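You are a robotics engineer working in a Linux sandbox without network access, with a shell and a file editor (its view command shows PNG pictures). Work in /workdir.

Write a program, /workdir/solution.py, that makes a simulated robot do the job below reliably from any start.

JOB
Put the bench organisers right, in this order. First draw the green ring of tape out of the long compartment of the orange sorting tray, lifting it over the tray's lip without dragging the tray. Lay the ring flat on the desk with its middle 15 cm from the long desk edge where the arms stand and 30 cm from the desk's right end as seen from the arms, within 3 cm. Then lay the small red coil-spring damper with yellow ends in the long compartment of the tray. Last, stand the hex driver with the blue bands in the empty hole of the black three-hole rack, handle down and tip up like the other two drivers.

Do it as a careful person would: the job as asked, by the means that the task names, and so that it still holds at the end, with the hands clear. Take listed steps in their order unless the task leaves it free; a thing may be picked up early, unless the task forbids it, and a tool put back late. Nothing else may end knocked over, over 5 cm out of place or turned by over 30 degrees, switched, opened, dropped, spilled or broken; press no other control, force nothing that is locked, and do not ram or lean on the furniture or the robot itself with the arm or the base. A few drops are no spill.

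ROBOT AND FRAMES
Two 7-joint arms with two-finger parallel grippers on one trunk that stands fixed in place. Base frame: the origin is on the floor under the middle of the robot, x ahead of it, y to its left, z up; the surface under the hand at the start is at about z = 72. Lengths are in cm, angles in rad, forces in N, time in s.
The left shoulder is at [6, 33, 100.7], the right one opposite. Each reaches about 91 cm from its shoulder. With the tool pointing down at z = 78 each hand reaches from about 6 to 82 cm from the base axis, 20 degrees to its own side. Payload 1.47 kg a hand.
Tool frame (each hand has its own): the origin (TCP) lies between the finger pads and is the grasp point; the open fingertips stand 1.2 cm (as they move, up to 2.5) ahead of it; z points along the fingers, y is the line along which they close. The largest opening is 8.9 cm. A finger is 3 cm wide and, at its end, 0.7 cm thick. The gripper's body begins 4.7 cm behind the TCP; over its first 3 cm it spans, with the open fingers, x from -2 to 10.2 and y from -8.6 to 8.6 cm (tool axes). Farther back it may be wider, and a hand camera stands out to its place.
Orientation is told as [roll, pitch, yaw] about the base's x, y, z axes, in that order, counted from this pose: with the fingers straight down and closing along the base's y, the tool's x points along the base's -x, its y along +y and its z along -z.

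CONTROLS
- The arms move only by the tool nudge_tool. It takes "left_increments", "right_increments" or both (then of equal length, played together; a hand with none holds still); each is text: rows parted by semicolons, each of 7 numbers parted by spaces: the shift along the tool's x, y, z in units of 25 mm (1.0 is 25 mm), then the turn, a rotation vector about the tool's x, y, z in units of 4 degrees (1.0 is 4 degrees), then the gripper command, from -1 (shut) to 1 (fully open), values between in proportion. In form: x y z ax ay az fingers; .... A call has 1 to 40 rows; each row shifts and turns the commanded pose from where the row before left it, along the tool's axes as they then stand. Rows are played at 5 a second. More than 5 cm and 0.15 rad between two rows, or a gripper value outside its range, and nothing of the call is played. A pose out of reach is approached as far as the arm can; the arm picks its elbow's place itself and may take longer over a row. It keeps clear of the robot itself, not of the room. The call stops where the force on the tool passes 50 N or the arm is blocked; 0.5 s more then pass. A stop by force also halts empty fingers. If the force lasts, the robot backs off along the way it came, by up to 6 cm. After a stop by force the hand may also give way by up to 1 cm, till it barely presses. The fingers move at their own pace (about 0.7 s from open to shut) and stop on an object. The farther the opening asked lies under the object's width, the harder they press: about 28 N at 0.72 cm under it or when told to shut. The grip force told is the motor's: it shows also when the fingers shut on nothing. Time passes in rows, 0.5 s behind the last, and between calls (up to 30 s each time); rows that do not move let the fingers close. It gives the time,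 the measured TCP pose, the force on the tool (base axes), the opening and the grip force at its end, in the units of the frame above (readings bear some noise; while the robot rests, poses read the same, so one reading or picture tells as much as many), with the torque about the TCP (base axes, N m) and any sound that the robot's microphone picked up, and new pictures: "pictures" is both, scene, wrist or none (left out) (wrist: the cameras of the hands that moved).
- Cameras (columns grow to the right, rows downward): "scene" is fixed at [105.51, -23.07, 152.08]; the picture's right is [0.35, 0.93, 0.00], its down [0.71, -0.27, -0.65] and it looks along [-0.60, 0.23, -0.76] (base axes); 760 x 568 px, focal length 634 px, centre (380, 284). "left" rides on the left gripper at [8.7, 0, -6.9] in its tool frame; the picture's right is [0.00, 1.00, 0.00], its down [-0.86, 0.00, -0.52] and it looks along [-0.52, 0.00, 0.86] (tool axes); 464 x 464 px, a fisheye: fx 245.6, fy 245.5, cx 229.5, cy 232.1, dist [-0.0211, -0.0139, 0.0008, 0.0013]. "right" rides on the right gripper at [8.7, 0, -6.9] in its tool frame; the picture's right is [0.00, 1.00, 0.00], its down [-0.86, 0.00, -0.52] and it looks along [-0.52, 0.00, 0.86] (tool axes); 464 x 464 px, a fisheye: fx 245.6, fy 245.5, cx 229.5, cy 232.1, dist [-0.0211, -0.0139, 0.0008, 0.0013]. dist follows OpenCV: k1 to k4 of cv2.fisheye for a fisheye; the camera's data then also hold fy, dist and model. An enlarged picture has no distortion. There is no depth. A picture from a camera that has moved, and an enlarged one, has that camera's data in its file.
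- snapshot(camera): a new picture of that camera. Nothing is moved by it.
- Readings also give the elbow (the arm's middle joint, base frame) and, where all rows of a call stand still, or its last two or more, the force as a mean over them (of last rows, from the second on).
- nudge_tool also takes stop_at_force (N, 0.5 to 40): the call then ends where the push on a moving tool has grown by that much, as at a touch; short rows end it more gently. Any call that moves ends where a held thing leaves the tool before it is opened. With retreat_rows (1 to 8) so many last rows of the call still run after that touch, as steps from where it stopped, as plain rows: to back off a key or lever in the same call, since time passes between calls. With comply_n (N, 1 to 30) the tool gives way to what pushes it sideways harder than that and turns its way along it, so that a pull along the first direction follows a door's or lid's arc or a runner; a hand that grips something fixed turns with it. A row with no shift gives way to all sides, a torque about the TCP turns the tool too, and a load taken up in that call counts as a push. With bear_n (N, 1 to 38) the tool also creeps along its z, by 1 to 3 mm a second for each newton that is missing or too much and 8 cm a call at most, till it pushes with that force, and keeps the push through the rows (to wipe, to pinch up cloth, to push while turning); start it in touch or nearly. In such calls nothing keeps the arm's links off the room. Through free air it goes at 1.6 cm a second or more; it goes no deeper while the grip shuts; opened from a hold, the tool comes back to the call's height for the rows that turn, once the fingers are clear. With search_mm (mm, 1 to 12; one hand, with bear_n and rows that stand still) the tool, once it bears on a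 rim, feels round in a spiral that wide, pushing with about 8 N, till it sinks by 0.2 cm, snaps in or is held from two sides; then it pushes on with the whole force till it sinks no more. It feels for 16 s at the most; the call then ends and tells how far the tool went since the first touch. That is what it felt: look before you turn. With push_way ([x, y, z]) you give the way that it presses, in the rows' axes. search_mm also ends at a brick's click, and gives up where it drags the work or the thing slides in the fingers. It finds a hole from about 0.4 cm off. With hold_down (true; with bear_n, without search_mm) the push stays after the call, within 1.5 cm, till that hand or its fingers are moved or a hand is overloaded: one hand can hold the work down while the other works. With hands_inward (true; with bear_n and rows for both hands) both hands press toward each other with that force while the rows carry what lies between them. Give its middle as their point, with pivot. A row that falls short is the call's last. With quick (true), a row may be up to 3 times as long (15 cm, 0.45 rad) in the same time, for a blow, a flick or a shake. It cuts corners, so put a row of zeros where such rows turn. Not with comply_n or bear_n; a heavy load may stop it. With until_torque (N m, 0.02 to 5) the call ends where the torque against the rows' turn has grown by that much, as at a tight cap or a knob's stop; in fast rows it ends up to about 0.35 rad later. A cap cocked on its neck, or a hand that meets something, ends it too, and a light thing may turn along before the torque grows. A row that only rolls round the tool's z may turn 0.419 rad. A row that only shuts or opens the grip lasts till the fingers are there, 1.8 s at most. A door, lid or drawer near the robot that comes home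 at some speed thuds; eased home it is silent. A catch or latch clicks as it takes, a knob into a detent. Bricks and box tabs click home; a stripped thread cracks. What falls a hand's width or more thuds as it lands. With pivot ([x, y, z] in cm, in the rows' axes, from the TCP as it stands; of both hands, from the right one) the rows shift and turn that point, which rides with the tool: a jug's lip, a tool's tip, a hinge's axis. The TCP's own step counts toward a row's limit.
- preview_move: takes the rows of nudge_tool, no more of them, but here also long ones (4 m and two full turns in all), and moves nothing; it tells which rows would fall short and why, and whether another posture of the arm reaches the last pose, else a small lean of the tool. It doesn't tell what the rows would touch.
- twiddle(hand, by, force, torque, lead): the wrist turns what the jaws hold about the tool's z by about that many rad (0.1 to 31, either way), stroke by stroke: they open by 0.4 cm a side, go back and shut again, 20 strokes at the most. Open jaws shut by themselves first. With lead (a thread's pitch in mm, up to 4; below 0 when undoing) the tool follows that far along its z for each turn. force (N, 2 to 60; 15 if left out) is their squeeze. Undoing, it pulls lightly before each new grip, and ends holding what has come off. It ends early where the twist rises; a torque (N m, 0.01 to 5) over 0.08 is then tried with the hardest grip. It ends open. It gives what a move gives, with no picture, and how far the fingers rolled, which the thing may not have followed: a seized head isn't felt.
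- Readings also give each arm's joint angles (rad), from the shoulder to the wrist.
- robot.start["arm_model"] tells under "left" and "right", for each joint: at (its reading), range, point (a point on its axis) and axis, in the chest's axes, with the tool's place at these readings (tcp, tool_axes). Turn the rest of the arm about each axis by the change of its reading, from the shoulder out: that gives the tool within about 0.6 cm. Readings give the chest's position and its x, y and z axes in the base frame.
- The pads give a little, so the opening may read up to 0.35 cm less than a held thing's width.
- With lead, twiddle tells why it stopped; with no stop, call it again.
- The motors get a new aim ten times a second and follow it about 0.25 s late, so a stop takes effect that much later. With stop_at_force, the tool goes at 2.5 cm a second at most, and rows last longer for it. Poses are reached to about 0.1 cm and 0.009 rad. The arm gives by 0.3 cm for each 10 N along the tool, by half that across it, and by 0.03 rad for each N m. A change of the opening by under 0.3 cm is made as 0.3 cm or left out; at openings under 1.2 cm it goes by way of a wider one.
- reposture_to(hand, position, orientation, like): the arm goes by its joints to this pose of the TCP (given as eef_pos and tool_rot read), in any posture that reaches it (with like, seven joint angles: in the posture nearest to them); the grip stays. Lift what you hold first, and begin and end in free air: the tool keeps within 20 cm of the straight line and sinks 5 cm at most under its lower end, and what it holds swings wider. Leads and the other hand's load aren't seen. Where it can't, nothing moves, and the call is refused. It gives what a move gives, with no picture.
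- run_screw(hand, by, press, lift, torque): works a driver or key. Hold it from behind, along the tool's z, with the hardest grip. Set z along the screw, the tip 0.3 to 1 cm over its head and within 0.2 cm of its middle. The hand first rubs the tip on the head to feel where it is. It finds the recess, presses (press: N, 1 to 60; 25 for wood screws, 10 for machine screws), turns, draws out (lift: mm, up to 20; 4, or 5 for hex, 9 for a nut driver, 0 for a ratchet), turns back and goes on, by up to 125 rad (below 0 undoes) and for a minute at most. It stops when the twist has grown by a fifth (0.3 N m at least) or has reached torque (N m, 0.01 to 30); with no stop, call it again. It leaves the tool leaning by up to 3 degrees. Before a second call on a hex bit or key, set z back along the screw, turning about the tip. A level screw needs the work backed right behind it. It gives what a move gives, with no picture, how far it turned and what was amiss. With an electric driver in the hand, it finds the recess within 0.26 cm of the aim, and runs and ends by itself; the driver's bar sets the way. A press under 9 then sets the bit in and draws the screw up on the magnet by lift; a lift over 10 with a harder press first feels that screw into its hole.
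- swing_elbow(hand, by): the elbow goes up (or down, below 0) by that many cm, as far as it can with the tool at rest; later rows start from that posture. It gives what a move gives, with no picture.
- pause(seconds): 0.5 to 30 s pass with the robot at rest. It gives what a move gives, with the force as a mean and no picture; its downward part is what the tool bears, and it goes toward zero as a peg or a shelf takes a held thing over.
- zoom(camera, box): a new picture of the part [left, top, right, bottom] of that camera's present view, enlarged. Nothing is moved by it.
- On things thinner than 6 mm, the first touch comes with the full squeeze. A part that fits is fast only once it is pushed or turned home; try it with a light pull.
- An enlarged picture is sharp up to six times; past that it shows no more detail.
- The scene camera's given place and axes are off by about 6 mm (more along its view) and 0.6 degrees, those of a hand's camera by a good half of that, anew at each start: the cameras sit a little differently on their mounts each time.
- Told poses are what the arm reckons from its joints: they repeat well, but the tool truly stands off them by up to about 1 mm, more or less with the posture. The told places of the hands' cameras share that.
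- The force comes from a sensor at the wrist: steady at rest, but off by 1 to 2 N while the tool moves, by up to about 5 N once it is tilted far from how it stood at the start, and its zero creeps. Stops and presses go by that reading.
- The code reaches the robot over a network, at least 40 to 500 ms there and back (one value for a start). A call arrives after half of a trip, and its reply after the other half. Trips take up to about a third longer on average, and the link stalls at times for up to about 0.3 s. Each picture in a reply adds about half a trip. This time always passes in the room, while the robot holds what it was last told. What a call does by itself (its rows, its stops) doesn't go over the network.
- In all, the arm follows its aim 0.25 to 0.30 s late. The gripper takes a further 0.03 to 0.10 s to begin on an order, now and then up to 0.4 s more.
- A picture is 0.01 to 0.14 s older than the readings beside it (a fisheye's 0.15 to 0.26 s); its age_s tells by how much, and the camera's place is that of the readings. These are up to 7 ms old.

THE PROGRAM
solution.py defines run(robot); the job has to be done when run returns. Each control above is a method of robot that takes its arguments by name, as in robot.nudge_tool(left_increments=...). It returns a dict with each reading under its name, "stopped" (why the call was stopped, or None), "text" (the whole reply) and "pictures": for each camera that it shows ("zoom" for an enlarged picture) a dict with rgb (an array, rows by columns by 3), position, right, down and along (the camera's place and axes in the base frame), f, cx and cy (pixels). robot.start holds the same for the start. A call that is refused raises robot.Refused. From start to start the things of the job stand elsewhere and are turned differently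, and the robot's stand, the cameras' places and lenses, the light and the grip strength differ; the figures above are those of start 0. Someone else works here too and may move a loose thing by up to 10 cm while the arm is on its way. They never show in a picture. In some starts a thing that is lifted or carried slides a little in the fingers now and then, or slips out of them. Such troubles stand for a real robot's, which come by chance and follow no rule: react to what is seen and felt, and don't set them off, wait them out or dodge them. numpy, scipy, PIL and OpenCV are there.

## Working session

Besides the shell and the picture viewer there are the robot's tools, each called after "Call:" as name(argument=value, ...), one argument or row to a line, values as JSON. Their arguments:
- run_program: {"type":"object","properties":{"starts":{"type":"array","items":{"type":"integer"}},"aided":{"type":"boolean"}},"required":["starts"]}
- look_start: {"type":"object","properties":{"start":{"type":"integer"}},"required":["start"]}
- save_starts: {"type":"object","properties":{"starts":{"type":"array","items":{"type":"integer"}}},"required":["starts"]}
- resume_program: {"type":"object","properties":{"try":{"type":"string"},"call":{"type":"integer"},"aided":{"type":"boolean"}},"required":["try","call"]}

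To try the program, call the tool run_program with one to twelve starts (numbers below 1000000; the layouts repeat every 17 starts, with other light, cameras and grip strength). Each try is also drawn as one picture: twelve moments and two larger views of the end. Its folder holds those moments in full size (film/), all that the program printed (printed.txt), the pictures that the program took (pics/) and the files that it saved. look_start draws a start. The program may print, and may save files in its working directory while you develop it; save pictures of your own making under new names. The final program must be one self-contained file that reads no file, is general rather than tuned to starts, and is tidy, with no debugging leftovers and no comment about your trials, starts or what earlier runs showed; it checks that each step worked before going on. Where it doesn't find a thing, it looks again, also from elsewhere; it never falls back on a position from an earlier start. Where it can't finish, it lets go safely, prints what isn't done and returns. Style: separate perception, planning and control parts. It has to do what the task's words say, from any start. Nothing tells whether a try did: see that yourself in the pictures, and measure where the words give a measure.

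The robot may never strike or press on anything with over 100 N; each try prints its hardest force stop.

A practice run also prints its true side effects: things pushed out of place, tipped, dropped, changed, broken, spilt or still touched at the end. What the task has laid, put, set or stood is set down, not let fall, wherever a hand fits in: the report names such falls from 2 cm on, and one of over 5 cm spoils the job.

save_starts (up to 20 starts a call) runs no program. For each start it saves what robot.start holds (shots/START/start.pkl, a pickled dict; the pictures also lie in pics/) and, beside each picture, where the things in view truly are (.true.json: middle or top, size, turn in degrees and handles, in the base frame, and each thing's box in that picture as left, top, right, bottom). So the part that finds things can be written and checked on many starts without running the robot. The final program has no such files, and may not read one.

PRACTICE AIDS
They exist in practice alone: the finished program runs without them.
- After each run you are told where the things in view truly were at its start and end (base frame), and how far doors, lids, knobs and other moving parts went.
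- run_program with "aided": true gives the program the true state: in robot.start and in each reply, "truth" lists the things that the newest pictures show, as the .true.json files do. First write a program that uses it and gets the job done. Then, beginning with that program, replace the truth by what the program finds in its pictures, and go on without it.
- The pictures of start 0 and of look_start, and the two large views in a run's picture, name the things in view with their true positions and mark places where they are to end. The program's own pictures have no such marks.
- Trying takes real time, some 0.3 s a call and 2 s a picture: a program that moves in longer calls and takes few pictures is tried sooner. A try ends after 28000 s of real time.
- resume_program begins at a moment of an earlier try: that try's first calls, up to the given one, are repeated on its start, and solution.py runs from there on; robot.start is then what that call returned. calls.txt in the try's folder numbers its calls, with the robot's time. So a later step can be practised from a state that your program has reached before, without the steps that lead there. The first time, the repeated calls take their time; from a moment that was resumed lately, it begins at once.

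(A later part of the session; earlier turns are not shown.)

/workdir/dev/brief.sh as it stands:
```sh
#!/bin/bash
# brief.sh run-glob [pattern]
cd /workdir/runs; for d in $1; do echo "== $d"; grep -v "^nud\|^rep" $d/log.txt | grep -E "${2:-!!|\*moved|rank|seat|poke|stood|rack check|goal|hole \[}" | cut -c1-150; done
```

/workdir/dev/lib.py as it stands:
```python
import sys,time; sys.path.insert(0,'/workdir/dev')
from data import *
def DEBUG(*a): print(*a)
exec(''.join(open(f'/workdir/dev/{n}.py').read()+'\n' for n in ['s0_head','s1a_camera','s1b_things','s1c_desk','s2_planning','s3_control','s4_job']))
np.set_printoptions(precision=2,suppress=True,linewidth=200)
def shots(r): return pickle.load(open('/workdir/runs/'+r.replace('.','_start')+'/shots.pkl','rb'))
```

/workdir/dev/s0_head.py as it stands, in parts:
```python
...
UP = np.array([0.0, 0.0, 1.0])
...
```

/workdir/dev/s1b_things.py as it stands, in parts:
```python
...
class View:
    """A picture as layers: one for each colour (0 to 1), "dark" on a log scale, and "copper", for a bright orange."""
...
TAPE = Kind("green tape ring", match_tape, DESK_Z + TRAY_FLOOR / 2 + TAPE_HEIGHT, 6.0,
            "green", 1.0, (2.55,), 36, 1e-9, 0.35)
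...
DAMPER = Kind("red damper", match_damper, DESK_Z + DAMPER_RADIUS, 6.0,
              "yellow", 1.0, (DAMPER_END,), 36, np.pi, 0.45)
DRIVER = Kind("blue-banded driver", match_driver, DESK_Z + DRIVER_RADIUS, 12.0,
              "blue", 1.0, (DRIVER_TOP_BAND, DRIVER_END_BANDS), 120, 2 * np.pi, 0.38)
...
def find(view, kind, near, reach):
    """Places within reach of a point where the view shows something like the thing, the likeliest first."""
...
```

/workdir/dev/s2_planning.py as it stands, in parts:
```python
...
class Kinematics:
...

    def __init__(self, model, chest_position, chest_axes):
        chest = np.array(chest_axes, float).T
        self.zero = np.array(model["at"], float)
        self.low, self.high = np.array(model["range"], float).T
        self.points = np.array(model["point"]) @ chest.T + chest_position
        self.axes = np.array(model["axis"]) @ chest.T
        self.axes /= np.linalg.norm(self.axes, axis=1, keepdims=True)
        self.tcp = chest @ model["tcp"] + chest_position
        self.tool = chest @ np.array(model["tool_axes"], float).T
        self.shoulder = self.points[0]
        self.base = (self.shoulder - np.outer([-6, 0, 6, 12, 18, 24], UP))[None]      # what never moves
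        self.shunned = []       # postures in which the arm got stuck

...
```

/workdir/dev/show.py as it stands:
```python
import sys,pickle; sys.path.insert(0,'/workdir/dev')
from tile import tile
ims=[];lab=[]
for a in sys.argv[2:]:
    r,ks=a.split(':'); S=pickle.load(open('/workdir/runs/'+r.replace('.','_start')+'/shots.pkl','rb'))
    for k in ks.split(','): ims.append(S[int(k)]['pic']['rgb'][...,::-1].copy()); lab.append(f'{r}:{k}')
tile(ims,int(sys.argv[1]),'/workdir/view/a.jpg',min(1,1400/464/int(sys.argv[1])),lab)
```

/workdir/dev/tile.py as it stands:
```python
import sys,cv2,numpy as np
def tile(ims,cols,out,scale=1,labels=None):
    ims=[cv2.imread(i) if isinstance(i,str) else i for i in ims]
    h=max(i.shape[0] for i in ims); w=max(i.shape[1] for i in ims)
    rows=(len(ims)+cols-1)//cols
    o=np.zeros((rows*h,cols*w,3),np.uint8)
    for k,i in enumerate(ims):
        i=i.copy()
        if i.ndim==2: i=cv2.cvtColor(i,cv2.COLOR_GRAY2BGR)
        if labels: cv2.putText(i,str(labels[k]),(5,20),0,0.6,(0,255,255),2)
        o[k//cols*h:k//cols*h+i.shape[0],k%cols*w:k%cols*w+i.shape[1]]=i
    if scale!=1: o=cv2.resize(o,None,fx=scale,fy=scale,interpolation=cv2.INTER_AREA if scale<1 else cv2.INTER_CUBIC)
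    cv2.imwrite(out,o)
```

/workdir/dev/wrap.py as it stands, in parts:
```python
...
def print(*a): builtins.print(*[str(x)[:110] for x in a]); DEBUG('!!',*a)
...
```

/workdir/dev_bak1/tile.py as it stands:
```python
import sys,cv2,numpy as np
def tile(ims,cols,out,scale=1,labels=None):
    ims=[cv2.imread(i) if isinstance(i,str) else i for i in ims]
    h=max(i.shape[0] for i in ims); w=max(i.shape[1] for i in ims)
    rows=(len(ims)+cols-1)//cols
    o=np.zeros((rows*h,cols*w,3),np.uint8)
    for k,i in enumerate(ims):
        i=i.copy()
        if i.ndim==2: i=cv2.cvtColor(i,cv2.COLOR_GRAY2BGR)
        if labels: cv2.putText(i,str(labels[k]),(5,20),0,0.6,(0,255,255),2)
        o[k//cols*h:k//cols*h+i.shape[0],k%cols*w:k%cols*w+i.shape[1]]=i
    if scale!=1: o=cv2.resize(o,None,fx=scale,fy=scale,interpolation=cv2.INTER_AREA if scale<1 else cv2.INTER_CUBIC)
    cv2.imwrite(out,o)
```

Call:
run_program(
  starts=[1,2,4,5,6,7,8,9],
  aided=true,
)

```text
start 1: the program ran to its end; ended at 196 s after 108 calls; force stops 0; side effects: none; picture: runs/014_start1/film.png
truly, at the start (base frame, cm): insulating tape middle [43.7, 10.0, 73.3], turned -90.0 degrees; desk front top [37.0, 38.0, 72.0], turned -90.0 degrees; spare damper middle [25.4, 7.7, 72.7], turned -61.0 degrees; sorting tray top [43.7, 10.0, 72.4], turned -90.0 degrees; blue banded hex driver middle [35.4, -22.0, 72.8], turned -90.0 degrees; left rack hole top [68.0, -28.8, 72.4], turned -90.0 degrees; charger start button middle [69.2, 18.1, 76.2], slid to -0.0 (shut 0.0, open 0.2); charger mode dial middle [69.2, 21.4, 77.0], turned to 35.0 degrees (shut -35.0, open 35.0); cell checker middle [58.0, 11.0, 73.2], turned -98.0 degrees; measuring cup middle [67.5, 2.5, 75.0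], turned -90.0 degrees; battery charger middle [72.0, 23.0, 74.6], turned -90.0 degrees; sponge middle [58.0, -1.0, 73.6]; balance board middle [63.5, 27.5, 72.8], turned -90.0 degrees; balance board lead middle [66.4, 31.3, 72.4]; charger mains plug middle [87.3, 12.0, 78.6], turned -90.0 degrees; wheel nut middle [58.4, 32.6, 72.7], turned -30.0 degrees
truly, at the end (base frame, cm): insulating tape middle [37.5, -9.8, 72.9], turned -90.0 degrees; desk front top [37.0, 38.0, 72.0], turned -90.0 degrees; spare damper middle [44.0, 9.9, 73.1], turned -91.0 degrees; sorting tray top [43.7, 10.0, 72.4], turned -90.0 degrees; blue banded hex driver middle [68.0, -28.9, 80.8], turned 98.0 degrees; left rack hole top [68.0, -28.8, 72.4], turned -90.0 degrees; large sealing ring middle [58.6, 66.3, 72.9], turned -90.0 degrees; wheel nut middle [56.6, 34.3, 72.7], turned -90.0 degrees
truly, parts that move: charger start button slides from 0 (shut) to 2 (open) mm: -0 at the start, -0 to -0 on the way, -0 at the end; charger mode dial turns from -35 (shut) to 35 (open) degrees: 35 at the start, 35 to 35 on the way, 35 at the end; kitchen scale tare button slides from 0 (shut) to 2 (open) mm: -0 at the start, -0 to -0 on the way, -0 at the end
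All three steps are done.

start 2: the program ran to its end; ended at 197 s after 113 calls; force stops 0; side effects: none; picture: runs/014_start2/film.png
truly, at the start (base frame, cm): insulating tape middle [43.7, 10.0, 73.3], turned -90.0 degrees; desk front top [37.0, 38.0, 72.0], turned -90.0 degrees; spare damper middle [37.1, 52.1, 72.7], turned -93.0 degrees; sorting tray top [43.7, 10.0, 72.4], turned -90.0 degrees; blue banded hex driver middle [35.4, -22.0, 72.8], turned -90.0 degrees; left rack hole top [68.0, -28.8, 72.4], turned -90.0 degrees; rod end middle [38.1, 13.5, 72.6], turned -100.0 degrees; sorting tray middle [40.0, 10.0, 73.1], turned -90.0 degrees; rod end middle [37.5, 12.1, 72.6], turned -15.0 degrees; rod end middle [35.2, 14.0, 72.6], turned -70.0 degrees; cell checker middle [58.0, 11.0, 73.2], turned -98.0 degrees; ball bearing middle [38.0, 7.2, 72.6], turned -90.0 degrees; ball bearing middle [35.0, 8.0, 72.6], turned -90.0 degrees; ball bearing middle [36.0, 5.7, 72.6], turned -90.0 degrees; wheel nut middle [56.6, 32.6, 72.7], turned -70.0 degrees; charger mode dial middle [69.2, 21.4, 77.0], turned to 35.0 degrees (shut -35.0, open 35.0)
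truly, at the end (base frame, cm): insulating tape middle [38.5, -9.1, 72.9], turned -90.0 degrees; desk front top [37.0, 38.0, 72.0], turned -90.0 degrees; spare damper middle [43.5, 10.0, 73.1], turned -89.0 degrees; sorting tray top [43.7, 10.0, 72.4], turned -90.0 degrees; blue banded hex driver middle [68.1, -28.8, 80.8], turned 95.0 degrees; left rack hole top [68.0, -28.8, 72.4], turned -90.0 degrees; large sealing ring middle [58.6, 66.3, 72.9], turned -90.0 degrees; wheel nut middle [56.6, 34.3, 72.7], turned -90.0 degrees
truly, parts that move: charger mode dial turns from -35 (shut) to 35 (open) degrees: 35 at the start, 35 to 35 on the way, 35 at the end; charger start button slides from 0 (shut) to 2 (open) mm: -0 at the start, -0 to -0 on the way, -0 at the end; kitchen scale tare button slides from 0 (shut) to 2 (open) mm: -0 at the start, -0 to -0 on the way, -0 at the end
All three steps are done.

start 4: the program ran to its end; ended at 171 s after 111 calls; force stops 0; side effects: none; picture: runs/014_start4/film.png
truly, at the start (base frame, cm): insulating tape middle [38.7, 10.0, 73.3], turned -90.0 degrees; desk front top [32.0, 38.0, 72.0], turned -90.0 degrees; spare damper middle [41.0, 36.1, 72.7], turned -95.0 degrees; sorting tray top [38.7, 10.0, 72.4], turned -90.0 degrees; blue banded hex driver middle [30.4, -22.0, 72.8], turned -90.0 degrees; left rack hole top [63.0, -28.8, 72.4], turned -90.0 degrees; cell checker middle [53.0, 11.0, 73.2], turned -98.0 degrees; charger start button middle [64.2, 18.1, 76.2], slid to -0.0 (shut 0.0, open 0.2); charger mode dial middle [64.2, 21.4, 77.0], turned to 35.0 degrees (shut -35.0, open 35.0); measuring cup middle [62.5, 2.5, 75.0], turned -90.0 degrees; sponge middle [53.0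, -1.0, 73.6]; balance board middle [58.5, 27.5, 72.8], turned -90.0 degrees; battery charger middle [67.0, 23.0, 74.6], turned -90.0 degrees; sorting tray middle [35.0, 10.0, 73.1], turned -90.0 degrees; wheel nut middle [51.6, 32.6, 72.7], turned -70.0 degrees; wheel nut middle [53.4, 32.6, 72.7], turned -30.0 degrees
truly, at the end (base frame, cm): insulating tape middle [33.5, -9.4, 72.9], turned -90.0 degrees; desk front top [32.0, 38.0, 72.0], turned -90.0 degrees; spare damper middle [39.0, 10.1, 73.1], turned -89.0 degrees; sorting tray top [38.7, 10.0, 72.4], turned -90.0 degrees; blue banded hex driver middle [62.9, -28.9, 80.8], turned 98.0 degrees; left rack hole top [63.0, -28.8, 72.4], turned -90.0 degrees; large sealing ring middle [53.6, 66.3, 72.9], turned -90.0 degrees; socket spanner middle [57.1, 69.7, 73.2], turned -125.0 degrees; motor mount middle [55.0, 73.1, 73.2], turned -110.0 degrees; bag zip strip middle [61.1, 58.5, 72.5], turned -90.0 degrees; parts dish middle [52.5, 33.4, 72.8], turned -90.0 degrees; foam tape pad middle [55.5, 77.9, 73.2], turned -118.0 degrees; pinion gear middle [61.5, 70.0, 73.2], turned -90.0 degrees
truly, parts that move: charger start button slides from 0 (shut) to 2 (open) mm: -0 at the start, -0 to -0 on the way, -0 at the end; charger mode dial turns from -35 (shut) to 35 (open) degrees: 35 at the start, 35 to 35 on the way, 35 at the end; kitchen scale tare button slides from 0 (shut) to 2 (open) mm: -0 at the start, -0 to -0 on the way, -0 at the end
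All three steps are done.

start 5: the program ran to its end; ended at 245 s after 128 calls; force stops 0; side effects: none; picture: runs/014_start5/film.png
truly, at the start (base frame, cm): insulating tape middle [43.7, 15.0, 73.3], turned -90.0 degrees; desk front top [37.0, 43.0, 72.0], turned -90.0 degrees; spare damper middle [42.1, 28.4, 72.7], turned 107.0 degrees; sorting tray top [43.7, 15.0, 72.4], turned -90.0 degrees; blue banded hex driver middle [35.4, -17.0, 72.8], turned -90.0 degrees; left rack hole top [68.0, -23.8, 72.4], turned -90.0 degrees; charger mode dial middle [69.2, 26.4, 77.0], turned to 35.0 degrees (shut -35.0, open 35.0); charger start button middle [69.2, 23.1, 76.2], slid to -0.0 (shut 0.0, open 0.2); cell checker middle [58.0, 16.0, 73.2], turned -98.0 degrees; balance board middle [63.5, 32.5, 72.8], turned -90.0 degrees; battery charger middle [72.0, 28.0, 74.6], turned -90.0 degrees; wheel nut middle [58.4, 37.6, 72.7], turned -30.0 degrees; wheel nut middle [56.6, 37.6, 72.7], turned -70.0 degrees; balance board lead middle [66.4, 36.3, 72.4]; parts dish middle [57.5, 38.4, 72.8], turned -90.0 degrees; wheel nut middle [58.4, 39.3, 72.7], turned -50.0 degrees
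truly, at the end (base frame, cm): insulating tape middle [38.7, -4.3, 72.9], turned -95.0 degrees; desk front top [37.0, 43.0, 72.0], turned -90.0 degrees; spare damper middle [43.9, 15.2, 73.1], turned 90.0 degrees; sorting tray top [43.7, 15.0, 72.4], turned -90.0 degrees; blue banded hex driver middle [68.0, -23.8, 80.8], turned 74.0 degrees; left rack hole top [68.0, -23.8, 72.4], turned -90.0 degrees; parts dish middle [57.5, 38.4, 72.8], turned -90.0 degrees; large sealing ring middle [58.6, 71.3, 72.9], turned -90.0 degrees
truly, parts that move: charger mode dial turns from -35 (shut) to 35 (open) degrees: 35 at the start, 35 to 35 on the way, 35 at the end; charger start button slides from 0 (shut) to 2 (open) mm: -0 at the start, -0 to -0 on the way, -0 at the end; kitchen scale tare button slides from 0 (shut) to 2 (open) mm: -0 at the start, -0 to -0 on the way, -0 at the end
Setback: the red damper is not where it was seen
All three steps are done.

start 6: the program ran to its end; ended at 176 s after 111 calls; force stops 0; side effects: none; picture: runs/014_start6/film.png
truly, at the start (base frame, cm): insulating tape middle [38.7, 10.0, 73.3], turned -90.0 degrees; desk front top [32.0, 38.0, 72.0], turned -90.0 degrees; spare damper middle [40.3, 25.9, 72.7], turned 19.0 degrees; sorting tray top [38.7, 10.0, 72.4], turned -90.0 degrees; blue banded hex driver middle [30.4, -22.0, 72.8], turned -90.0 degrees; left rack hole top [63.0, -28.8, 72.4], turned -90.0 degrees; charger start button middle [64.2, 18.1, 76.2], slid to -0.0 (shut 0.0, open 0.2); charger mode dial middle [64.2, 21.4, 77.0], turned to 35.0 degrees (shut -35.0, open 35.0); cell checker middle [53.0, 11.0, 73.2], turned -98.0 degrees; silver banded hex driver middle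 [63.0, -35.2, 80.8], turned -90.0 degrees; red banded hex driver middle [63.0, -32.0, 80.8], turned -90.0 degrees; bottle cap middle [62.5, -19.0, 82.7], turned -90.0 degrees; measuring cup middle [62.5, 2.5, 75.0], turned -90.0 degrees; driver rack middle [63.0, -32.0, 74.5], turned -90.0 degrees; sponge middle [53.0, -1.0, 73.6]; battery charger middle [67.0, 23.0, 74.6], turned -90.0 degrees
truly, at the end (base frame, cm): insulating tape middle [33.4, -9.6, 72.9], turned -90.0 degrees; desk front top [32.0, 38.0, 72.0], turned -90.0 degrees; spare damper middle [38.4, 10.4, 73.1], turned 91.0 degrees; sorting tray top [38.7, 10.0, 72.4], turned -90.0 degrees; blue banded hex driver middle [63.0, -28.9, 80.8], turned 72.0 degrees; left rack hole top [63.0, -28.8, 72.4], turned -90.0 degrees; large sealing ring middle [53.6, 66.3, 72.9], turned -90.0 degrees; socket spanner middle [57.1, 69.7, 73.2], turned -125.0 degrees; wheel nut middle [51.6, 34.3, 72.7], turned -90.0 degrees; motor mount middle [55.0, 73.1, 73.2], turned -110.0 degrees; bag zip strip middle [61.1, 58.5, 72.5], turned -90.0 degrees; wheel nut middle [51.6, 32.6, 72.7], turned -70.0 degrees; wheel nut middle [53.4, 34.3, 72.7], turned -50.0 degrees; parts dish middle [52.5, 33.4, 72.8], turned -90.0 degrees; wheel nut middle [53.4, 32.6, 72.7], turned -30.0 degrees; foam tape pad middle [55.5, 77.9, 73.2], turned -118.0 degrees
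truly, parts that move: charger start button slides from 0 (shut) to 2 (open) mm: -0 at the start, -0 to -0 on the way, -0 at the end; charger mode dial turns from -35 (shut) to 35 (open) degrees: 35 at the start, 35 to 35 on the way, 35 at the end; kitchen scale tare button slides from 0 (shut) to 2 (open) mm: -0 at the start, -0 to -0 on the way, -0 at the end
All three steps are done.

start 7: the program ran to its end; ended at 251 s after 145 calls; force stops 0; side effects: none; picture: runs/014_start7/film.png
truly, at the start (base frame, cm): insulating tape middle [38.7, 15.0, 73.3], turned -90.0 degrees; desk front top [32.0, 43.0, 72.0], turned -90.0 degrees; spare damper middle [35.3, 28.8, 72.7], turned 136.0 degrees; sorting tray top [38.7, 15.0, 72.4], turned -90.0 degrees; blue banded hex driver middle [30.4, -17.0, 72.8], turned -90.0 degrees; left rack hole top [63.0, -23.8, 72.4], turned -90.0 degrees; bottle cap middle [62.5, -14.0, 82.7], turned -90.0 degrees; charger mode dial middle [64.2, 26.4, 77.0], turned to 35.0 degrees (shut -35.0, open 35.0); shock oil bottle middle [62.5, -14.0, 77.6], turned -90.0 degrees; charger start button middle [64.2, 23.1, 76.2], slid to -0.0 (shut 0.0, open 0.2); balance board middle [58.5, 32.5, 72.8], turned -90.0 degrees; wheel nut middle [53.4, 37.6, 72.7], turned -30.0 degrees; wheel nut middle [51.6, 37.6, 72.7], turned -70.0 degrees; wheel nut middle [53.4, 39.3, 72.7], turned -50.0 degrees; parts dish middle [52.5, 38.4, 72.8], turned -90.0 degrees; dusting brush middle [53.0, -15.0, 72.8], turned -82.0 degrees
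truly, at the end (base frame, cm): insulating tape middle [32.7, -4.7, 72.9], turned -90.0 degrees; desk front top [32.0, 43.0, 72.0], turned -90.0 degrees; spare damper middle [39.3, 14.6, 73.1], turned 88.0 degrees; sorting tray top [38.7, 15.0, 72.4], turned -90.0 degrees; blue banded hex driver middle [63.1, -23.7, 80.8], turned 77.0 degrees; left rack hole top [63.0, -23.8, 72.4], turned -90.0 degrees; wheel nut middle [51.6, 39.3, 72.7], turned -90.0 degrees; wheel nut middle [51.6, 37.6, 72.7], turned -70.0 degrees; wheel nut middle [53.4, 39.3, 72.7], turned -50.0 degrees; parts dish middle [52.5, 38.4, 72.8], turned -90.0 degrees; large sealing ring middle [53.6, 71.3, 72.9], turned -90.0 degrees; wheel nut middle [53.4, 37.6, 72.7], turned -30.0 degrees; bag zip strip middle [61.1, 63.5, 72.5], turned -90.0 degrees; socket spanner middle [57.1, 74.7, 73.2], turned -125.0 degrees; motor mount middle [55.0, 78.1, 73.2], turned -110.0 degrees
truly, parts that move: charger mode dial turns from -35 (shut) to 35 (open) degrees: 35 at the start, 35 to 35 on the way, 35 at the end; charger start button slides from 0 (shut) to 2 (open) mm: -0 at the start, -0 to -0 on the way, -0 at the end; kitchen scale tare button slides from 0 (shut) to 2 (open) mm: -0 at the start, -0 to -0 on the way, -0 at the end
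Setback: the red damper did not come to rest at the expected height
All three steps are done.

start 8: the program ran to its end; ended at 167 s after 113 calls; force stops 0; side effects: none; picture: runs/014_start8/film.png
truly, at the start (base frame, cm): insulating tape middle [38.7, 10.0, 73.3], turned -90.0 degrees; desk front top [32.0, 38.0, 72.0], turned -90.0 degrees; spare damper middle [27.5, 29.6, 72.7], turned 133.0 degrees; sorting tray top [38.7, 10.0, 72.4], turned -90.0 degrees; blue banded hex driver middle [30.4, -22.0, 72.8], turned -90.0 degrees; left rack hole top [63.0, -28.8, 72.4], turned -90.0 degrees; charger mode dial middle [64.2, 21.4, 77.0], turned to 35.0 degrees (shut -35.0, open 35.0); charger start button middle [64.2, 18.1, 76.2], slid to -0.0 (shut 0.0, open 0.2); battery charger middle [67.0, 23.0, 74.6], turned -90.0 degrees; balance board middle [58.5, 27.5, 72.8], turned -90.0 degrees; cell checker middle [53.0, 11.0, 73.2], turned -98.0 degrees; balance board lead middle [61.4, 31.3, 72.4]; measuring cup middle [62.5, 2.5, 75.0], turned -90.0 degrees; bottle cap middle [62.5, -19.0, 82.7], turned -90.0 degrees; charger mains plug middle [82.3, 12.0, 78.6], turned -90.0 degrees; wheel nut middle [53.4, 32.6, 72.7], turned -30.0 degrees
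truly, at the end (base frame, cm): insulating tape middle [33.0, -10.1, 72.9], turned -90.0 degrees; desk front top [32.0, 38.0, 72.0], turned -90.0 degrees; spare damper middle [38.6, 10.1, 73.1], turned 90.0 degrees; sorting tray top [38.7, 10.0, 72.4], turned -90.0 degrees; blue banded hex driver middle [62.9, -28.8, 80.8], turned 74.0 degrees; left rack hole top [63.0, -28.8, 72.4], turned -90.0 degrees; large sealing ring middle [53.6, 66.3, 72.9], turned -90.0 degrees; socket spanner middle [57.1, 69.7, 73.2], turned -125.0 degrees; wheel nut middle [51.6, 34.3, 72.7], turned -90.0 degrees; motor mount middle [55.0, 73.1, 73.2], turned -110.0 degrees; bag zip strip middle [61.1, 58.5, 72.5], turned -90.0 degrees; wheel nut middle [51.6, 32.6, 72.7], turned -70.0 degrees; wheel nut middle [53.4, 34.3, 72.7], turned -50.0 degrees; parts dish middle [52.5, 33.4, 72.8], turned -90.0 degrees; wheel nut middle [53.4, 32.6, 72.7], turned -30.0 degrees; foam tape pad middle [55.5, 77.9, 73.2], turned -118.0 degrees
truly, parts that move: charger mode dial turns from -35 (shut) to 35 (open) degrees: 35 at the start, 35 to 35 on the way, 35 at the end; charger start button slides from 0 (shut) to 2 (open) mm: -0 at the start, -0 to -0 on the way, -0 at the end; kitchen scale tare button slides from 0 (shut) to 2 (open) mm: -0 at the start, -0 to -0 on the way, -0 at the end
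All three steps are done.

start 9: the program ran to its end; ended at 185 s after 111 calls; force stops 0; side effects: none; picture: runs/014_start9/film.png
truly, at the start (base frame, cm): insulating tape middle [38.7, 10.0, 73.3], turned -90.0 degrees; desk front top [32.0, 38.0, 72.0], turned -90.0 degrees; spare damper middle [30.1, 23.1, 72.7], turned -154.0 degrees; sorting tray top [38.7, 10.0, 72.4], turned -90.0 degrees; blue banded hex driver middle [30.4, -22.0, 72.8], turned -90.0 degrees; left rack hole top [63.0, -28.8, 72.4], turned -90.0 degrees; cell checker middle [53.0, 11.0, 73.2], turned -98.0 degrees; sponge middle [53.0, -1.0, 73.6]; bottle cap middle [62.5, -19.0, 82.7], turned -90.0 degrees; sorting tray middle [35.0, 10.0, 73.1], turned -90.0 degrees; ball bearing middle [33.0, 7.2, 72.6], turned -90.0 degrees; rod end middle [33.1, 13.5, 72.6], turned -100.0 degrees; rod end middle [32.5, 12.1, 72.6], turned -15.0 degrees; measuring cup middle [62.5, 2.5, 75.0], turned -90.0 degrees; ball bearing middle [31.0, 5.7, 72.6], turned -90.0 degrees; ball bearing middle [30.0, 8.0, 72.6], turned -90.0 degrees
truly, at the end (base frame, cm): insulating tape middle [33.2, -9.5, 72.9], turned -90.0 degrees; desk front top [32.0, 38.0, 72.0], turned -90.0 degrees; spare damper middle [38.7, 10.1, 73.1], turned -89.0 degrees; sorting tray top [38.7, 10.0, 72.4], turned -90.0 degrees; blue banded hex driver middle [62.8, -28.8, 80.8], turned 92.0 degrees; left rack hole top [62.9, -28.8, 72.4], turned -89.0 degrees; large sealing ring middle [53.6, 66.3, 72.9], turned -90.0 degrees; socket spanner middle [57.1, 69.7, 73.2], turned -125.0 degrees; wheel nut middle [51.6, 34.3, 72.7], turned -90.0 degrees; motor mount middle [55.0, 73.1, 73.2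], turned -110.0 degrees; bag zip strip middle [61.1, 58.5, 72.5], turned -90.0 degrees; wheel nut middle [51.6, 32.6, 72.7], turned -70.0 degrees; wheel nut middle [53.4, 34.3, 72.7], turned -50.0 degrees; parts dish middle [52.5, 33.4, 72.8], turned -90.0 degrees; wheel nut middle [53.4, 32.6, 72.7], turned -30.0 degrees; foam tape pad middle [55.5, 77.9, 73.2], turned -118.0 degrees
truly, parts that move: charger start button slides from 0 (shut) to 2 (open) mm: -0 at the start, -0 to -0 on the way, -0 at the end; kitchen scale tare button slides from 0 (shut) to 2 (open) mm: -0 at the start, -0 to -0 on the way, -0 at the end; charger mode dial turns from -35 (shut) to 35 (open) degrees: 35 at the start, 35 to 35 on the way, 35 at the end
All three steps are done.
```

```bash
cd /workdir/dev; ./brief.sh "014_*" '!! S|\*moved|seat|poke|stood|goal|hole \[' | cut -c1-140; grep -n "lay_damper\|recover\|damper" ../runs/014_start7/log.txt | cut -c1-220 | head -50
```

```text
== 014_start1
   goal [38.08 -9.77 72.  ] err [0.08 0.23 0.  ]
   hole [ 67.95 -28.85  77.  ] 273.013 err [-0.05 -0.05]
   seat [ 1.13  1.93 -0.26] [ 0.96  2.06 -0.26] 0.975
   seat [ 1.13  1.93 -0.26] [ 0.98  2.04 -0.27] 0.969
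   poke 0.0 0.0 [0.06 0.02 0.06]
   *moved red banded hex driver [ 68.  -32.   80.8] -90.0 -> [ 68.  -32.4  80.8] -90.0 3 stand_driver/insert_driver/let_go/set_fingers 168.2
   *moved red banded hex driver [ 68.  -32.4  80.8] -90.0 -> [ 68.  -32.   80.8] -88.0 0 stand_driver/insert_driver/shift 170.2
   stood 0.914
== 014_start2
   goal [38.31 -9.05 72.  ] err [0.31 0.95 0.  ]
   hole [ 68.11 -28.84  77.  ] 269.667 err [ 0.11 -0.04]
   seat [ 1.16  1.91 -0.26] [ 1.03  1.92 -0.27] 0.983
   seat [ 1.16  1.91 -0.26] [ 1.04  1.92 -0.28] 0.988
   poke 0.0 0.0 [-0.01 -0.06  0.72]
   *moved red banded hex driver [ 68.  -32.   80.8] -90.0 -> [ 68.  -32.3  80.8] -90.0 2 stand_driver/insert_driver/let_go/set_fingers 169.0
   *moved red banded hex driver [ 68.  -32.3  80.8] -90.0 -> [ 68.  -32.   80.8] -89.0 0 stand_driver/insert_driver/shift 170.9
   stood 0.928
== 014_start4
   goal [33.08 -9.37 72.  ] err [0.08 0.63 0.  ]
   hole [ 62.87 -28.86  77.  ] 271.709 err [-0.13 -0.06]
   seat [ 1.12  1.86 -0.26] [ 1.08  1.9  -0.25] 0.972
   seat [ 1.12  1.86 -0.26] [ 1.05  1.94 -0.25] 0.982
   poke 0.0 0.0 [-0.03  0.06  0.33]
   *moved red banded hex driver [ 63.  -32.   80.8] -90.0 -> [ 63.  -32.4  80.8] -89.0 2 stand_driver/insert_driver/let_go/set_fingers 147.2
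   *moved red banded hex driver [ 63.  -32.4  80.8] -89.0 -> [ 63.  -32.   80.8] -89.0 0 stand_driver/insert_driver/shift 149.1
   stood 0.943
== 014_start5
   goal [38.36 -4.33 72.  ] err [0.36 0.67 0.  ]
   !! Setback: the red damper is not where it was seen
   hole [ 68.06 -23.82  77.  ] 269.392 err [ 0.06 -0.02]
   seat [ 1.11  1.87 -0.26] [ 0.91  2.08 -0.25] 0.921
   seat [ 1.11  1.87 -0.26] [ 0.9   2.09 -0.25] 0.921
   poke 0.0 0.0 [-0.07  0.03  0.33]
   stood 0.889
== 014_start6
   goal [33.34 -9.57 72.  ] err [0.34 0.43 0.  ]
   hole [ 62.93 -28.89  77.  ] 268.217 err [-0.07 -0.09]
   seat [ 1.16  1.94 -0.26] [ 1.16  1.93 -0.26] 0.98
   seat [ 1.16  1.94 -0.26] [ 1.15  1.94 -0.26] 0.977
   poke 0.0 0.0 [ 0.14 -0.    0.09]
   stood 0.923
== 014_start7
   goal [32.61 -4.68 72.  ] err [-0.39  0.32  0.  ]
   !! Setback: the red damper did not come to rest at the expected height
   hole [ 63.07 -23.75  77.  ] 271.469 err [0.07 0.05]
   seat [ 1.17  1.88 -0.26] [ 1.13  1.93 -0.26] 0.994
   seat [ 1.17  1.88 -0.26] [ 1.13  1.94 -0.26] 0.993
   poke 0.0 0.0 [ 0.09 -0.   -0.29]
   stood 0.797
== 014_start8
   goal [ 33.   -10.07  72.  ] err [ 0.   -0.07  0.  ]
   hole [ 63.12 -28.83  77.  ] 270.759 err [ 0.12 -0.03]
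   seat [ 1.22  1.92 -0.27] [ 1.21  1.87 -0.27] 0.987
   seat [ 1.22  1.92 -0.27] [ 1.22  1.87 -0.27] 0.985
   poke 0.0 0.0 [ 0.05 -0.    4.5 ]
   seat [ 1.22  1.92 -0.27] [ 1.21  1.88 -0.27] 0.987
   poke 0.3 0.0 [-0.02 -0.06 -0.08]
   stood 0.721
== 014_start9
   goal [33.27 -9.47 72.  ] err [0.27 0.53 0.  ]
   hole [ 62.8  -28.88  77.  ] 269.43 err [-0.2  -0.08]
   seat [ 1.15  1.96 -0.26] [ 1.16  1.97 -0.25] 0.973
   seat [ 1.15  1.96 -0.26] [ 1.14  2.   -0.25] 0.977
   poke 0.0 0.0 [-0.02 -0.05  0.11]
   stood 0.895
6:   spot 3 red damper 0.976 [35.14 28.55] 135.4 err [-0.16 -0.25]
37:nud l [32.6 -4.7 97.1] [ 0.3 -0.   0.6  2.1  0.   1.1  0.9] 8.0 55.6 damper_is_laid/locate/views/travel/rise 
38:rep l [ 33.9  -0.2 100.7] [ 0.4 -0.2  0.4  2.1 -0.   1.2  0.1] 8.0 57.6 damper_is_laid/locate/views/travel/swing 
39:rep l [ 34.5   4.5 104.7] [ 0.7 -0.3  0.2  2.1 -0.1  1.3 -0.7] 8.0 59.5 damper_is_laid/locate/views/travel/swing 
40:rep l [ 34.5   9.5 107.6] [ 0.8 -0.4 -0.1  2.1 -0.1  1.4 -1.6] 8.0 61.4 damper_is_laid/locate/views/travel/swing 
41:rep l [ 34.3  14.4 109. ] [ 1.  -0.5 -0.3  2.1 -0.2  1.5 -2.4] 8.0 63.3 damper_is_laid/locate/views/travel/swing 
44:rep l [ 37.5  20.5 103.1] [ 0.7 -0.5 -0.2  2.3 -0.1  1.3 -1.5] 8.0 67.2 lay_damper/take/swing 
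45:rep l [38.7 28.1 97. ] [ 0.3 -0.5 -0.1  2.5 -0.1  1.1 -0.6] 8.0 69.2 lay_damper/take/swing 
46:nud l [35.1 28.6 84. ] [ 0.3 -0.4 -0.2  2.8 -0.1  0.7 -0.6] 3.58 71.2 lay_damper/take/move 
47:   insp 11 red damper 1.193 [35.55 29.01 72.7 ] 134.0 err [0.25 0.21]
48:nud l [35.5 29.  77.2] [ 0.3 -0.1 -0.2  2.9 -0.1  0.4 -0.6] 3.58 73.4 lay_damper/take/move 
49:   insp 12 red damper 1.186 [36.33 28.26 74.1 ] 133.5 err [ 1.03 -0.54]
50:nud l [36.3 28.2 78.7] [ 0.3 -0.2 -0.2  2.8 -0.1  0.5 -0.6] 3.58 75.0 lay_damper/take/move 
51:   insp 13 red damper 1.19 [36.3  28.28 74.1 ] 133.8 err [ 1.   -0.52]
52:nud l [36.3 28.2 78.4] [ 0.3 -0.1 -0.2  2.8 -0.1  0.5 -0.6] 3.58 76.7 lay_damper/take/move 
53:nud l [36.4 28.3 75.4] [ 0.3 -0.  -0.2  2.8 -0.   0.3 -0.6] 3.58 80.7 lay_damper/take/feel 
54:nud l [36.4 28.3 75.5] [ 0.3 -0.  -0.2  2.8 -0.   0.3 -0.6] 1.09 82.1 lay_damper/take/set_fingers 
55:   *held spare damper [-1.11 -0.06  2.83] 134.0 19 1.09 82.1
56:nud l [36.3 28.3 78. ] [ 0.3 -0.1 -0.2  2.8 -0.   0.4 -0.6] 1.02 83.5 lay_damper/lift/move 
57:nud l [38.8 14.8 78.2] [ 0.5  0.1  0.   2.6 -0.   0.5 -1.1] 1.02 86.7 lay_damper/carry_to/carry/move 
59:nud l [39.3 14.8 78.3] [ 0.5  0.1  0.   2.6  0.   0.5 -1.1] 1.02 88.3 lay_damper/lay/move 
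60:nud l [39.3 14.7 76. ] [ 0.5  0.1  0.   2.6 -0.   0.4 -1.1] 1.02 91.8 lay_damper/lay/feel stopped in row 13 (left hand): the force on the tool changed by as much as was asked; the commanded pose now lies on the row's 
61:   !! Setback: the red damper did not come to rest at the expected height
62:nud l [39.3 14.8 78.2] [ 0.5  0.1  0.   2.6  0.   0.5 -1.1] 1.02 92.9 recover/put_back/shift 
63:nud l [36.4 28.3 78.3] [ 0.3 -0.1 -0.1  2.8 -0.1  0.4 -0.6] 1.02 95.3 recover/put_back/carry/move 
64:nud l [36.4 28.3 75.6] [ 0.3 -0.  -0.1  2.8 -0.   0.3 -0.6] 0.99 99.1 recover/put_back/feel stopped in row 15 (left hand): the force on the tool changed by as much as was asked; the commanded pose now lies on the row'
65:nud l [36.4 28.3 75.6] [ 0.3 -0.  -0.1  2.8 -0.   0.3 -0.6] 2.4 100.3 recover/let_go/set_fingers 
66:nud l [36.4 28.2 84. ] [ 0.3 -0.3 -0.1  2.8 -0.1  0.7 -0.6] 2.4 102.1 recover/rise/shift 
67:nud l [38.6 27.9 97. ] [ 0.3 -0.5 -0.1  2.5 -0.1  1.1 -0.6] 2.4 104.3 recover/rise/shift 
68:nud l [38.6 27.9 97. ] [ 0.3 -0.5 -0.1  2.5 -0.1  1.1 -0.6] 8.9 105.8 recover/set_fingers 
69:nud r [ 32.  -55.  103.7] [ 0.6 -0.9 -0.9  2.2 -0.6  1.6 -2.4] 8.9 106.8 recover/set_fingers 
70:rep l [ 37.1  26.2 106.9] [ 0.9 -0.7 -0.4  2.3 -0.3  1.4 -1.5] 8.9 108.9 damper_is_laid/locate/views/travel/swing 
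71:rep l [ 38.6  27.9 109. ] [ 1.4 -0.9 -0.8  2.1 -0.6  1.7 -2.4] 8.9 110.9 damper_is_laid/locate/views/travel/swing 
72:   spot 15 red damper 0.933 [35.3 28.6] 135.3 err [-0.2 -0.3]
74:rep l [ 37.8  26.5 105.7] [ 0.9 -0.7 -0.5  2.3 -0.3  1.4 -1.4] 8.9 114.6 lay_damper/take/swing 
75:rep l [38.6 28.1 97. ] [ 0.5 -0.5 -0.3  2.5 -0.2  1.1 -0.5] 8.9 116.7 lay_damper/take/swing 
76:nud l [35.4 28.6 84. ] [ 0.4 -0.4 -0.3  2.8 -0.2  0.7 -0.5] 3.55 118.6 lay_damper/take/move 
77:   insp 16 red damper 1.213 [35.74 29.12 72.7 ] 131.8 err [0.24 0.22]
78:nud l [35.8 29.1 77.2] [ 0.5 -0.1 -0.4  2.9 -0.1  0.4 -0.6] 3.55 121.0 lay_damper/take/move 
79:   insp 17 red damper 1.176 [35.58 29.21 72.7 ] 132.3 err [0.08 0.31]
80:nud l [35.7 29.2 77. ] [ 0.5 -0.1 -0.4  2.9 -0.1  0.4 -0.6] 3.55 122.5 lay_damper/take/move 
81:nud l [35.6 29.2 74.7] [ 0.5 -0.  -0.4  2.9 -0.   0.3 -0.7] 3.55 125.7 lay_damper/take/feel 
82:nud l [35.6 29.3 74.7] [ 0.5 -0.  -0.4  2.9 -0.   0.3 -0.7] 1.34 126.9 lay_damper/take/set_fingers 
83:   *held spare damper [0.21 0.01 1.97] 132.0 2 1.34 126.9
84:nud l [35.5 29.4 78.2] [ 0.5 -0.2 -0.4  2.9 -0.2  0.4 -0.6] 1.34 128.5 lay_damper/lift/move 
85:nud l [39.2 14.8 78.1] [ 0.7  0.1 -0.2  2.6  0.   0.5 -1.1] 1.34 131.7 lay_damper/carry_to/carry/move 
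87:nud l [39.3 14.9 78.3] [ 0.7  0.1 -0.2  2.6  0.   0.5 -1.1] 1.34 133.4 lay_damper/lay/move 
88:nud l [39.4 14.8 75.1] [ 0.7  0.2 -0.1  2.6  0.1  0.4 -1.2] 1.34 137.8 lay_damper/lay/feel stopped in row 18 (left hand): the force on the tool changed by as much as was asked; the commanded pose now lies on the row's
89:nud l [39.4 14.8 75.1] [ 0.7  0.2 -0.1  2.6  0.1  0.4 -1.2] 2.37 139.0 lay_damper/lay/let_go/set_fingers 
90:nud l [39.2 14.9 84. ] [ 0.6 -0.1 -0.1  2.6 -0.   0.7 -1.1] 2.37 140.9 lay_damper/lay/move 
```

```bash
cd /workdir/dev; grep -n "insp\|Setback" ../runs/014_start5/log.txt | cut -c1-150; cat > t_height2.py <<'E'
from lib import *
import glob
TN={TAPE:'insulating tape',DAMPER:'spare damper',DRIVER:'blue banded hex driver'}
R={k:[] for k in TN}
for d in sorted(glob.glob('/workdir/runs/01[3-9]_*/shots.pkl')):
    r=d.split('/')[-2].replace('_start','.'); S=shots(r)
    for k,s in enumerate(S):
        if 'inspect' not in s['tag']: continue
        kind=TAPE if 'tape' in s['tag'] else DAMPER if 'damper' in s['tag'] else DRIVER
        t=s['truth'][TN[kind]]; c=np.array(t['centre']); v=View(s['pic'])
        out=[]
        for lift in (0,1.6):
            v.camera=replace(v.camera,position=np.array(s['pic']['position'])+lift*UP)
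            out.append([max([x.score for x in find(v,replace(kind,z=kind.z+rise),c,4.0)],default=0) for rise in (0,1.4,2.4)])
        out=np.array(out); R[kind].append((r,k,s['pic']['position'][2],out))
for kind in R:
    print(kind.name)
    for r,k,z,o in R[kind]: print('  ',r,k,'%.0f'%z,'flat ratio %.2f'%(o[0,1:].max()/o[0,0]),'raised ratio %.2f'%(o[1,1:].max()/o[1,0]),'flat score when raised %.2f'%o[1,0])
E
python3 t_height2.py | awk '/^[a-z]/{print;next}{printf "%s/%s:%s|%s(%s)  ",$1,$3,$6,$9,$14}END{print ""}'
```

```text
17:   insp 10 green tape ring 0.959 [43.57 15.06 74.1 ] 53.0 err [-0.13  0.06]
19:   insp 11 green tape ring 0.603 [43.38 15.09 74.1 ] 53.0 err [-0.32  0.09]
39:   !! Setback: the red damper is not where it was seen
53:   insp 17 red damper 1.226 [42.27 28.5  72.7 ] 287.7 err [0.17 0.1 ]
55:   insp 18 red damper 1.223 [42.31 28.51 72.7 ] 286.8 err [0.21 0.11]
88:   insp 25 blue-banded driver 0.766 [ 35.24 -16.88  72.8 ] 180.3 err [-0.16  0.12]
90:   insp 26 blue-banded driver 0.72 [ 34.84 -16.89  72.8 ] 180.3 err [-0.56  0.11]
92:   insp 27 blue-banded driver 0.693 [ 34.82 -16.84  72.8 ] 180.7 err [-0.58  0.16]
green tape ring
013.21/91:0.71|1.45(0.69)  013.21/84:0.05|1.78(0.56)  013.31/91:0.98|1.51(0.60)  013.31/84:0.65|2.01(0.32)  013.32/91:0.05|1.38(0.73)  013.32/84:0.01|1.44(0.70)  013.33/91:0.39|1.42(0.70)  013.33/84:0.03|1.57(0.63)  014.1/91:0.54|1.41(0.70)  014.1/84:0.04|1.56(0.62)  014.2/91:0.03|1.26(0.79)  014.2/84:0.01|1.41(0.71)  014.4/91:0.05|1.39(0.72)  014.4/84:0.01|1.46(0.69)  014.5/91:0.01|1.12(0.89)  014.5/84:0.01|1.28(0.74)  014.6/91:0.05|1.38(0.72)  014.6/84:0.01|1.47(0.68)  014.7/91:1.08|1.51(0.63)  014.7/86:1.04|1.92(0.39)  014.7/84:0.87|2.00(0.35)  014.8/91:0.05|1.38(0.72)  014.8/84:0.01|1.45(0.69)  014.9/91:0.44|1.42(0.70)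  014.9/84:0.04|1.56(0.63)  red damper
013.21/91:0.96|1.18(1.03)  013.21/84:0.87|2.76(0.44)  013.21/84:0.84|2.53(0.48)  013.31/91:0.91|1.13(1.07)  013.31/84:0.78|1.91(0.58)  013.32/91:0.89|1.04(1.16)  013.32/84:0.81|1.52(0.80)  013.33/91:0.93|1.05(1.19)  013.33/84:0.74|1.65(0.68)  014.1/91:0.80|1.08(0.91)  014.1/84:0.66|1.51(0.71)  014.2/91:0.95|1.03(1.18)  014.2/84:0.89|1.48(0.80)  014.4/91:0.91|1.06(1.16)  014.4/84:0.84|1.83(0.67)  014.5/91:0.94|1.01(1.19)  014.5/91:0.95|1.02(1.20)  014.5/84:0.80|1.24(0.99)  014.6/91:0.97|1.05(1.20)  014.6/84:0.97|1.82(0.67)  014.7/91:0.99|1.40(0.85)  014.7/84:1.03|3.37(0.35)  014.7/86:1.04|2.64(0.45)  014.7/91:0.99|1.52(0.80)  014.7/84:1.00|3.19(0.38)  014.8/89:0.93|1.08(1.14)  014.8/82:0.86|2.06(0.58)  014.9/91:0.95|1.10(1.10)  014.9/84:0.93|1.86(0.63)  blue-banded driver
013.21/88:0.79|1.27(0.70)  013.21/82:0.61|1.32(0.65)  013.21/89:0.82|1.17(0.82)  013.21/82:0.33|1.35(0.68)  013.31/89:0.86|1.21(0.74)  013.31/82:0.82|1.63(0.55)  013.31/82:0.84|1.67(0.50)  013.32/88:0.72|1.11(0.82)  013.32/82:0.49|1.23(0.68)  013.32/91:0.77|1.08(0.81)  013.32/84:0.54|1.17(0.79)  013.32/91:0.76|1.07(0.82)  013.32/84:0.52|1.17(0.77)  013.32/88:0.75|1.20(0.77)  013.32/82:0.52|1.36(0.66)  013.32/88:0.74|1.05(0.81)  013.32/82:0.51|1.26(0.70)  013.33/88:0.81|1.16(0.77)  013.33/82:3.50|1.33(0.36)  013.33/88:0.80|1.24(0.71)  013.33/82:0.63|1.37(0.65)  014.1/88:0.74|1.17(0.78)  014.1/82:0.09|1.20(0.73)  014.2/88:0.67|0.99(0.85)  014.2/82:0.10|1.03(0.77)  014.4/88:0.73|1.11(0.79)  014.4/82:0.44|1.26(0.71)  014.5/88:0.59|0.88(0.90)  014.5/82:0.09|0.92(0.83)  014.5/82:0.10|0.96(0.79)  014.6/89:0.74|1.12(0.81)  014.6/82:0.37|1.26(0.70)  014.7/89:0.86|1.21(0.74)  014.7/82:0.71|2.24(0.36)  014.7/82:0.76|1.49(0.55)  014.8/88:0.79|1.21(0.75)  014.8/82:0.60|1.37(0.63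)  014.9/89:0.73|1.12(0.81)  014.9/82:0.33|1.21(0.72)  
```

```bash
cd /workdir/dev; grep -v "^rep" ../runs/014_start5/log.txt | sed -n 1,32p | cut -c1-150; python3 show.py 3 014.5:14,11,26
```

```text
nud l [59.9 24.8 97. ] [-0.5  0.3  0.8  1.7 -0.2  1.2 -2.8] 8.88 1.0 tape_is_laid/survey/views/travel/rise 
   spot 3 green tape ring 0.804 [43.69 15.01] 53.0 err [-0.01  0.01]
   spot 3 orange tray 0.589 [39.74 15.3 ] 0.4 err [-0.26  0.32]
   spot 3 red damper 0.531 [42.07 28.08] 269.2 err [-0.03 -0.32]
   spot 4 blue-banded driver 0.66 [ 35.28 -16.44] 178.8 err [-0.12  0.56]
   spot 7 rack's empty hole NONE
   spot 9 rack's empty hole 0.789 [ 67.1  -23.47] 269.9 err [-0.9   0.33]
   goal [38.36 -4.33 72.  ] err [0.36 0.67 0.  ]
   rank [(0.12, 'r', 0.0), (0.17, 'l', 0.0), (0.21, 'r', 0.0), (0.49, 'l', 0.0)] 0.874
nud r [43.7 15.  84. ] [ 0.8  0.6  0.2  1.6 -0.1  1.  -2.2] 8.0 26.9 lay_tape/take/move 
   insp 10 green tape ring 0.959 [43.57 15.06 74.1 ] 53.0 err [-0.13  0.06]
nud r [43.6 15.1 77.4] [ 0.8  0.7  0.2  1.6 -0.1  0.8 -2.2] 8.0 29.6 lay_tape/take/move 
   insp 11 green tape ring 0.603 [43.38 15.09 74.1 ] 53.0 err [-0.32  0.09]
nud r [43.4 15.1 77.4] [ 0.8  0.7  0.2  1.6 -0.1  0.8 -2.2] 8.0 31.8 lay_tape/take/move 
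nud r [43.4 15.  74.8] [ 0.8  0.8  0.1  1.6 -0.1  0.8 -2.2] 8.0 35.5 lay_tape/take/feel 
nud r [43.4 15.  74.9] [ 0.8  0.8  0.1  1.6 -0.1  0.8 -2.2] 6.19 37.1 lay_tape/take/set_fingers 
   *held insulating tape [-0.3  -0.05  1.47] -90.0 0 6.19 37.1
nud r [43.3 15.1 78.1] [ 0.8  0.7  0.1  1.6 -0.1  0.8 -2.2] 6.19 38.9 lay_tape/lift/move 
nud r [38.4 -4.4 78.3] [ 0.5  0.2  0.2  2.4 -0.1  0.5 -2.4] 6.17 42.4 lay_tape/carry_to/carry/move 
nud r [38.4 -4.4 78.1] [ 0.6  0.2  0.2  2.4 -0.1  0.5 -2.4] 6.17 43.6 lay_tape/lay/move 
nud r [38.4 -4.3 74.5] [ 0.6  0.3  0.1  2.4 -0.1  0.4 -2.4] 6.17 49.1 lay_tape/lay/feel stopped in row 22 (right hand): the force on the tool changed 
nud r [38.4 -4.3 74.5] [ 0.6  0.3  0.1  2.4 -0.1  0.4 -2.4] 7.96 50.6 lay_tape/lay/let_go/set_fingers 
nud r [38.4 -4.4 83.9] [ 0.6  0.1  0.2  2.4 -0.   0.7 -2.4] 7.96 53.0 lay_tape/lay/move 
   spot 12 green tape ring 0.699 [38.36 -4.28] 53.0 err [-0.34  0.02]
nud r [38.4 -4.4 97.1] [ 0.6 -0.1  0.2  2.2  0.   1.1 -2.4] 7.96 56.4 damper_is_laid/locate/views/travel/park 
   spot 13 orange tray 0.718 [40.44 14.65] -0.1 err [ 0.44 -0.36]
   rank [(0.09, 'l', 0.0), (0.24, 'l', 0.0), (0.4, 'r', 0.0), (0.53, 'r', 0.0)] 0.822
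nud l [42.1 28.1 84. ] [ 0.6 -0.1 -0.4  2.6 -0.1  0.7 -1.4] 3.6 69.1 lay_damper/take/move 
   !! Setback: the red damper is not where it was seen
nud l [42.1 28.1 97. ] [ 0.5 -0.4 -0.4  2.4 -0.1  1.1 -1.3] 3.6 72.6 recover/rise/shift 
nud l [42.2 28.1 97. ] [ 0.5 -0.4 -0.4  2.4 -0.1  1.1 -1.3] 8.88 74.2 recover/set_fingers 
nud r [ 32.  -55.  103.7] [ 0.5 -0.8 -0.8  2.2 -0.6  1.5 -2.5] 8.88 76.1 recover/set_fingers 
```

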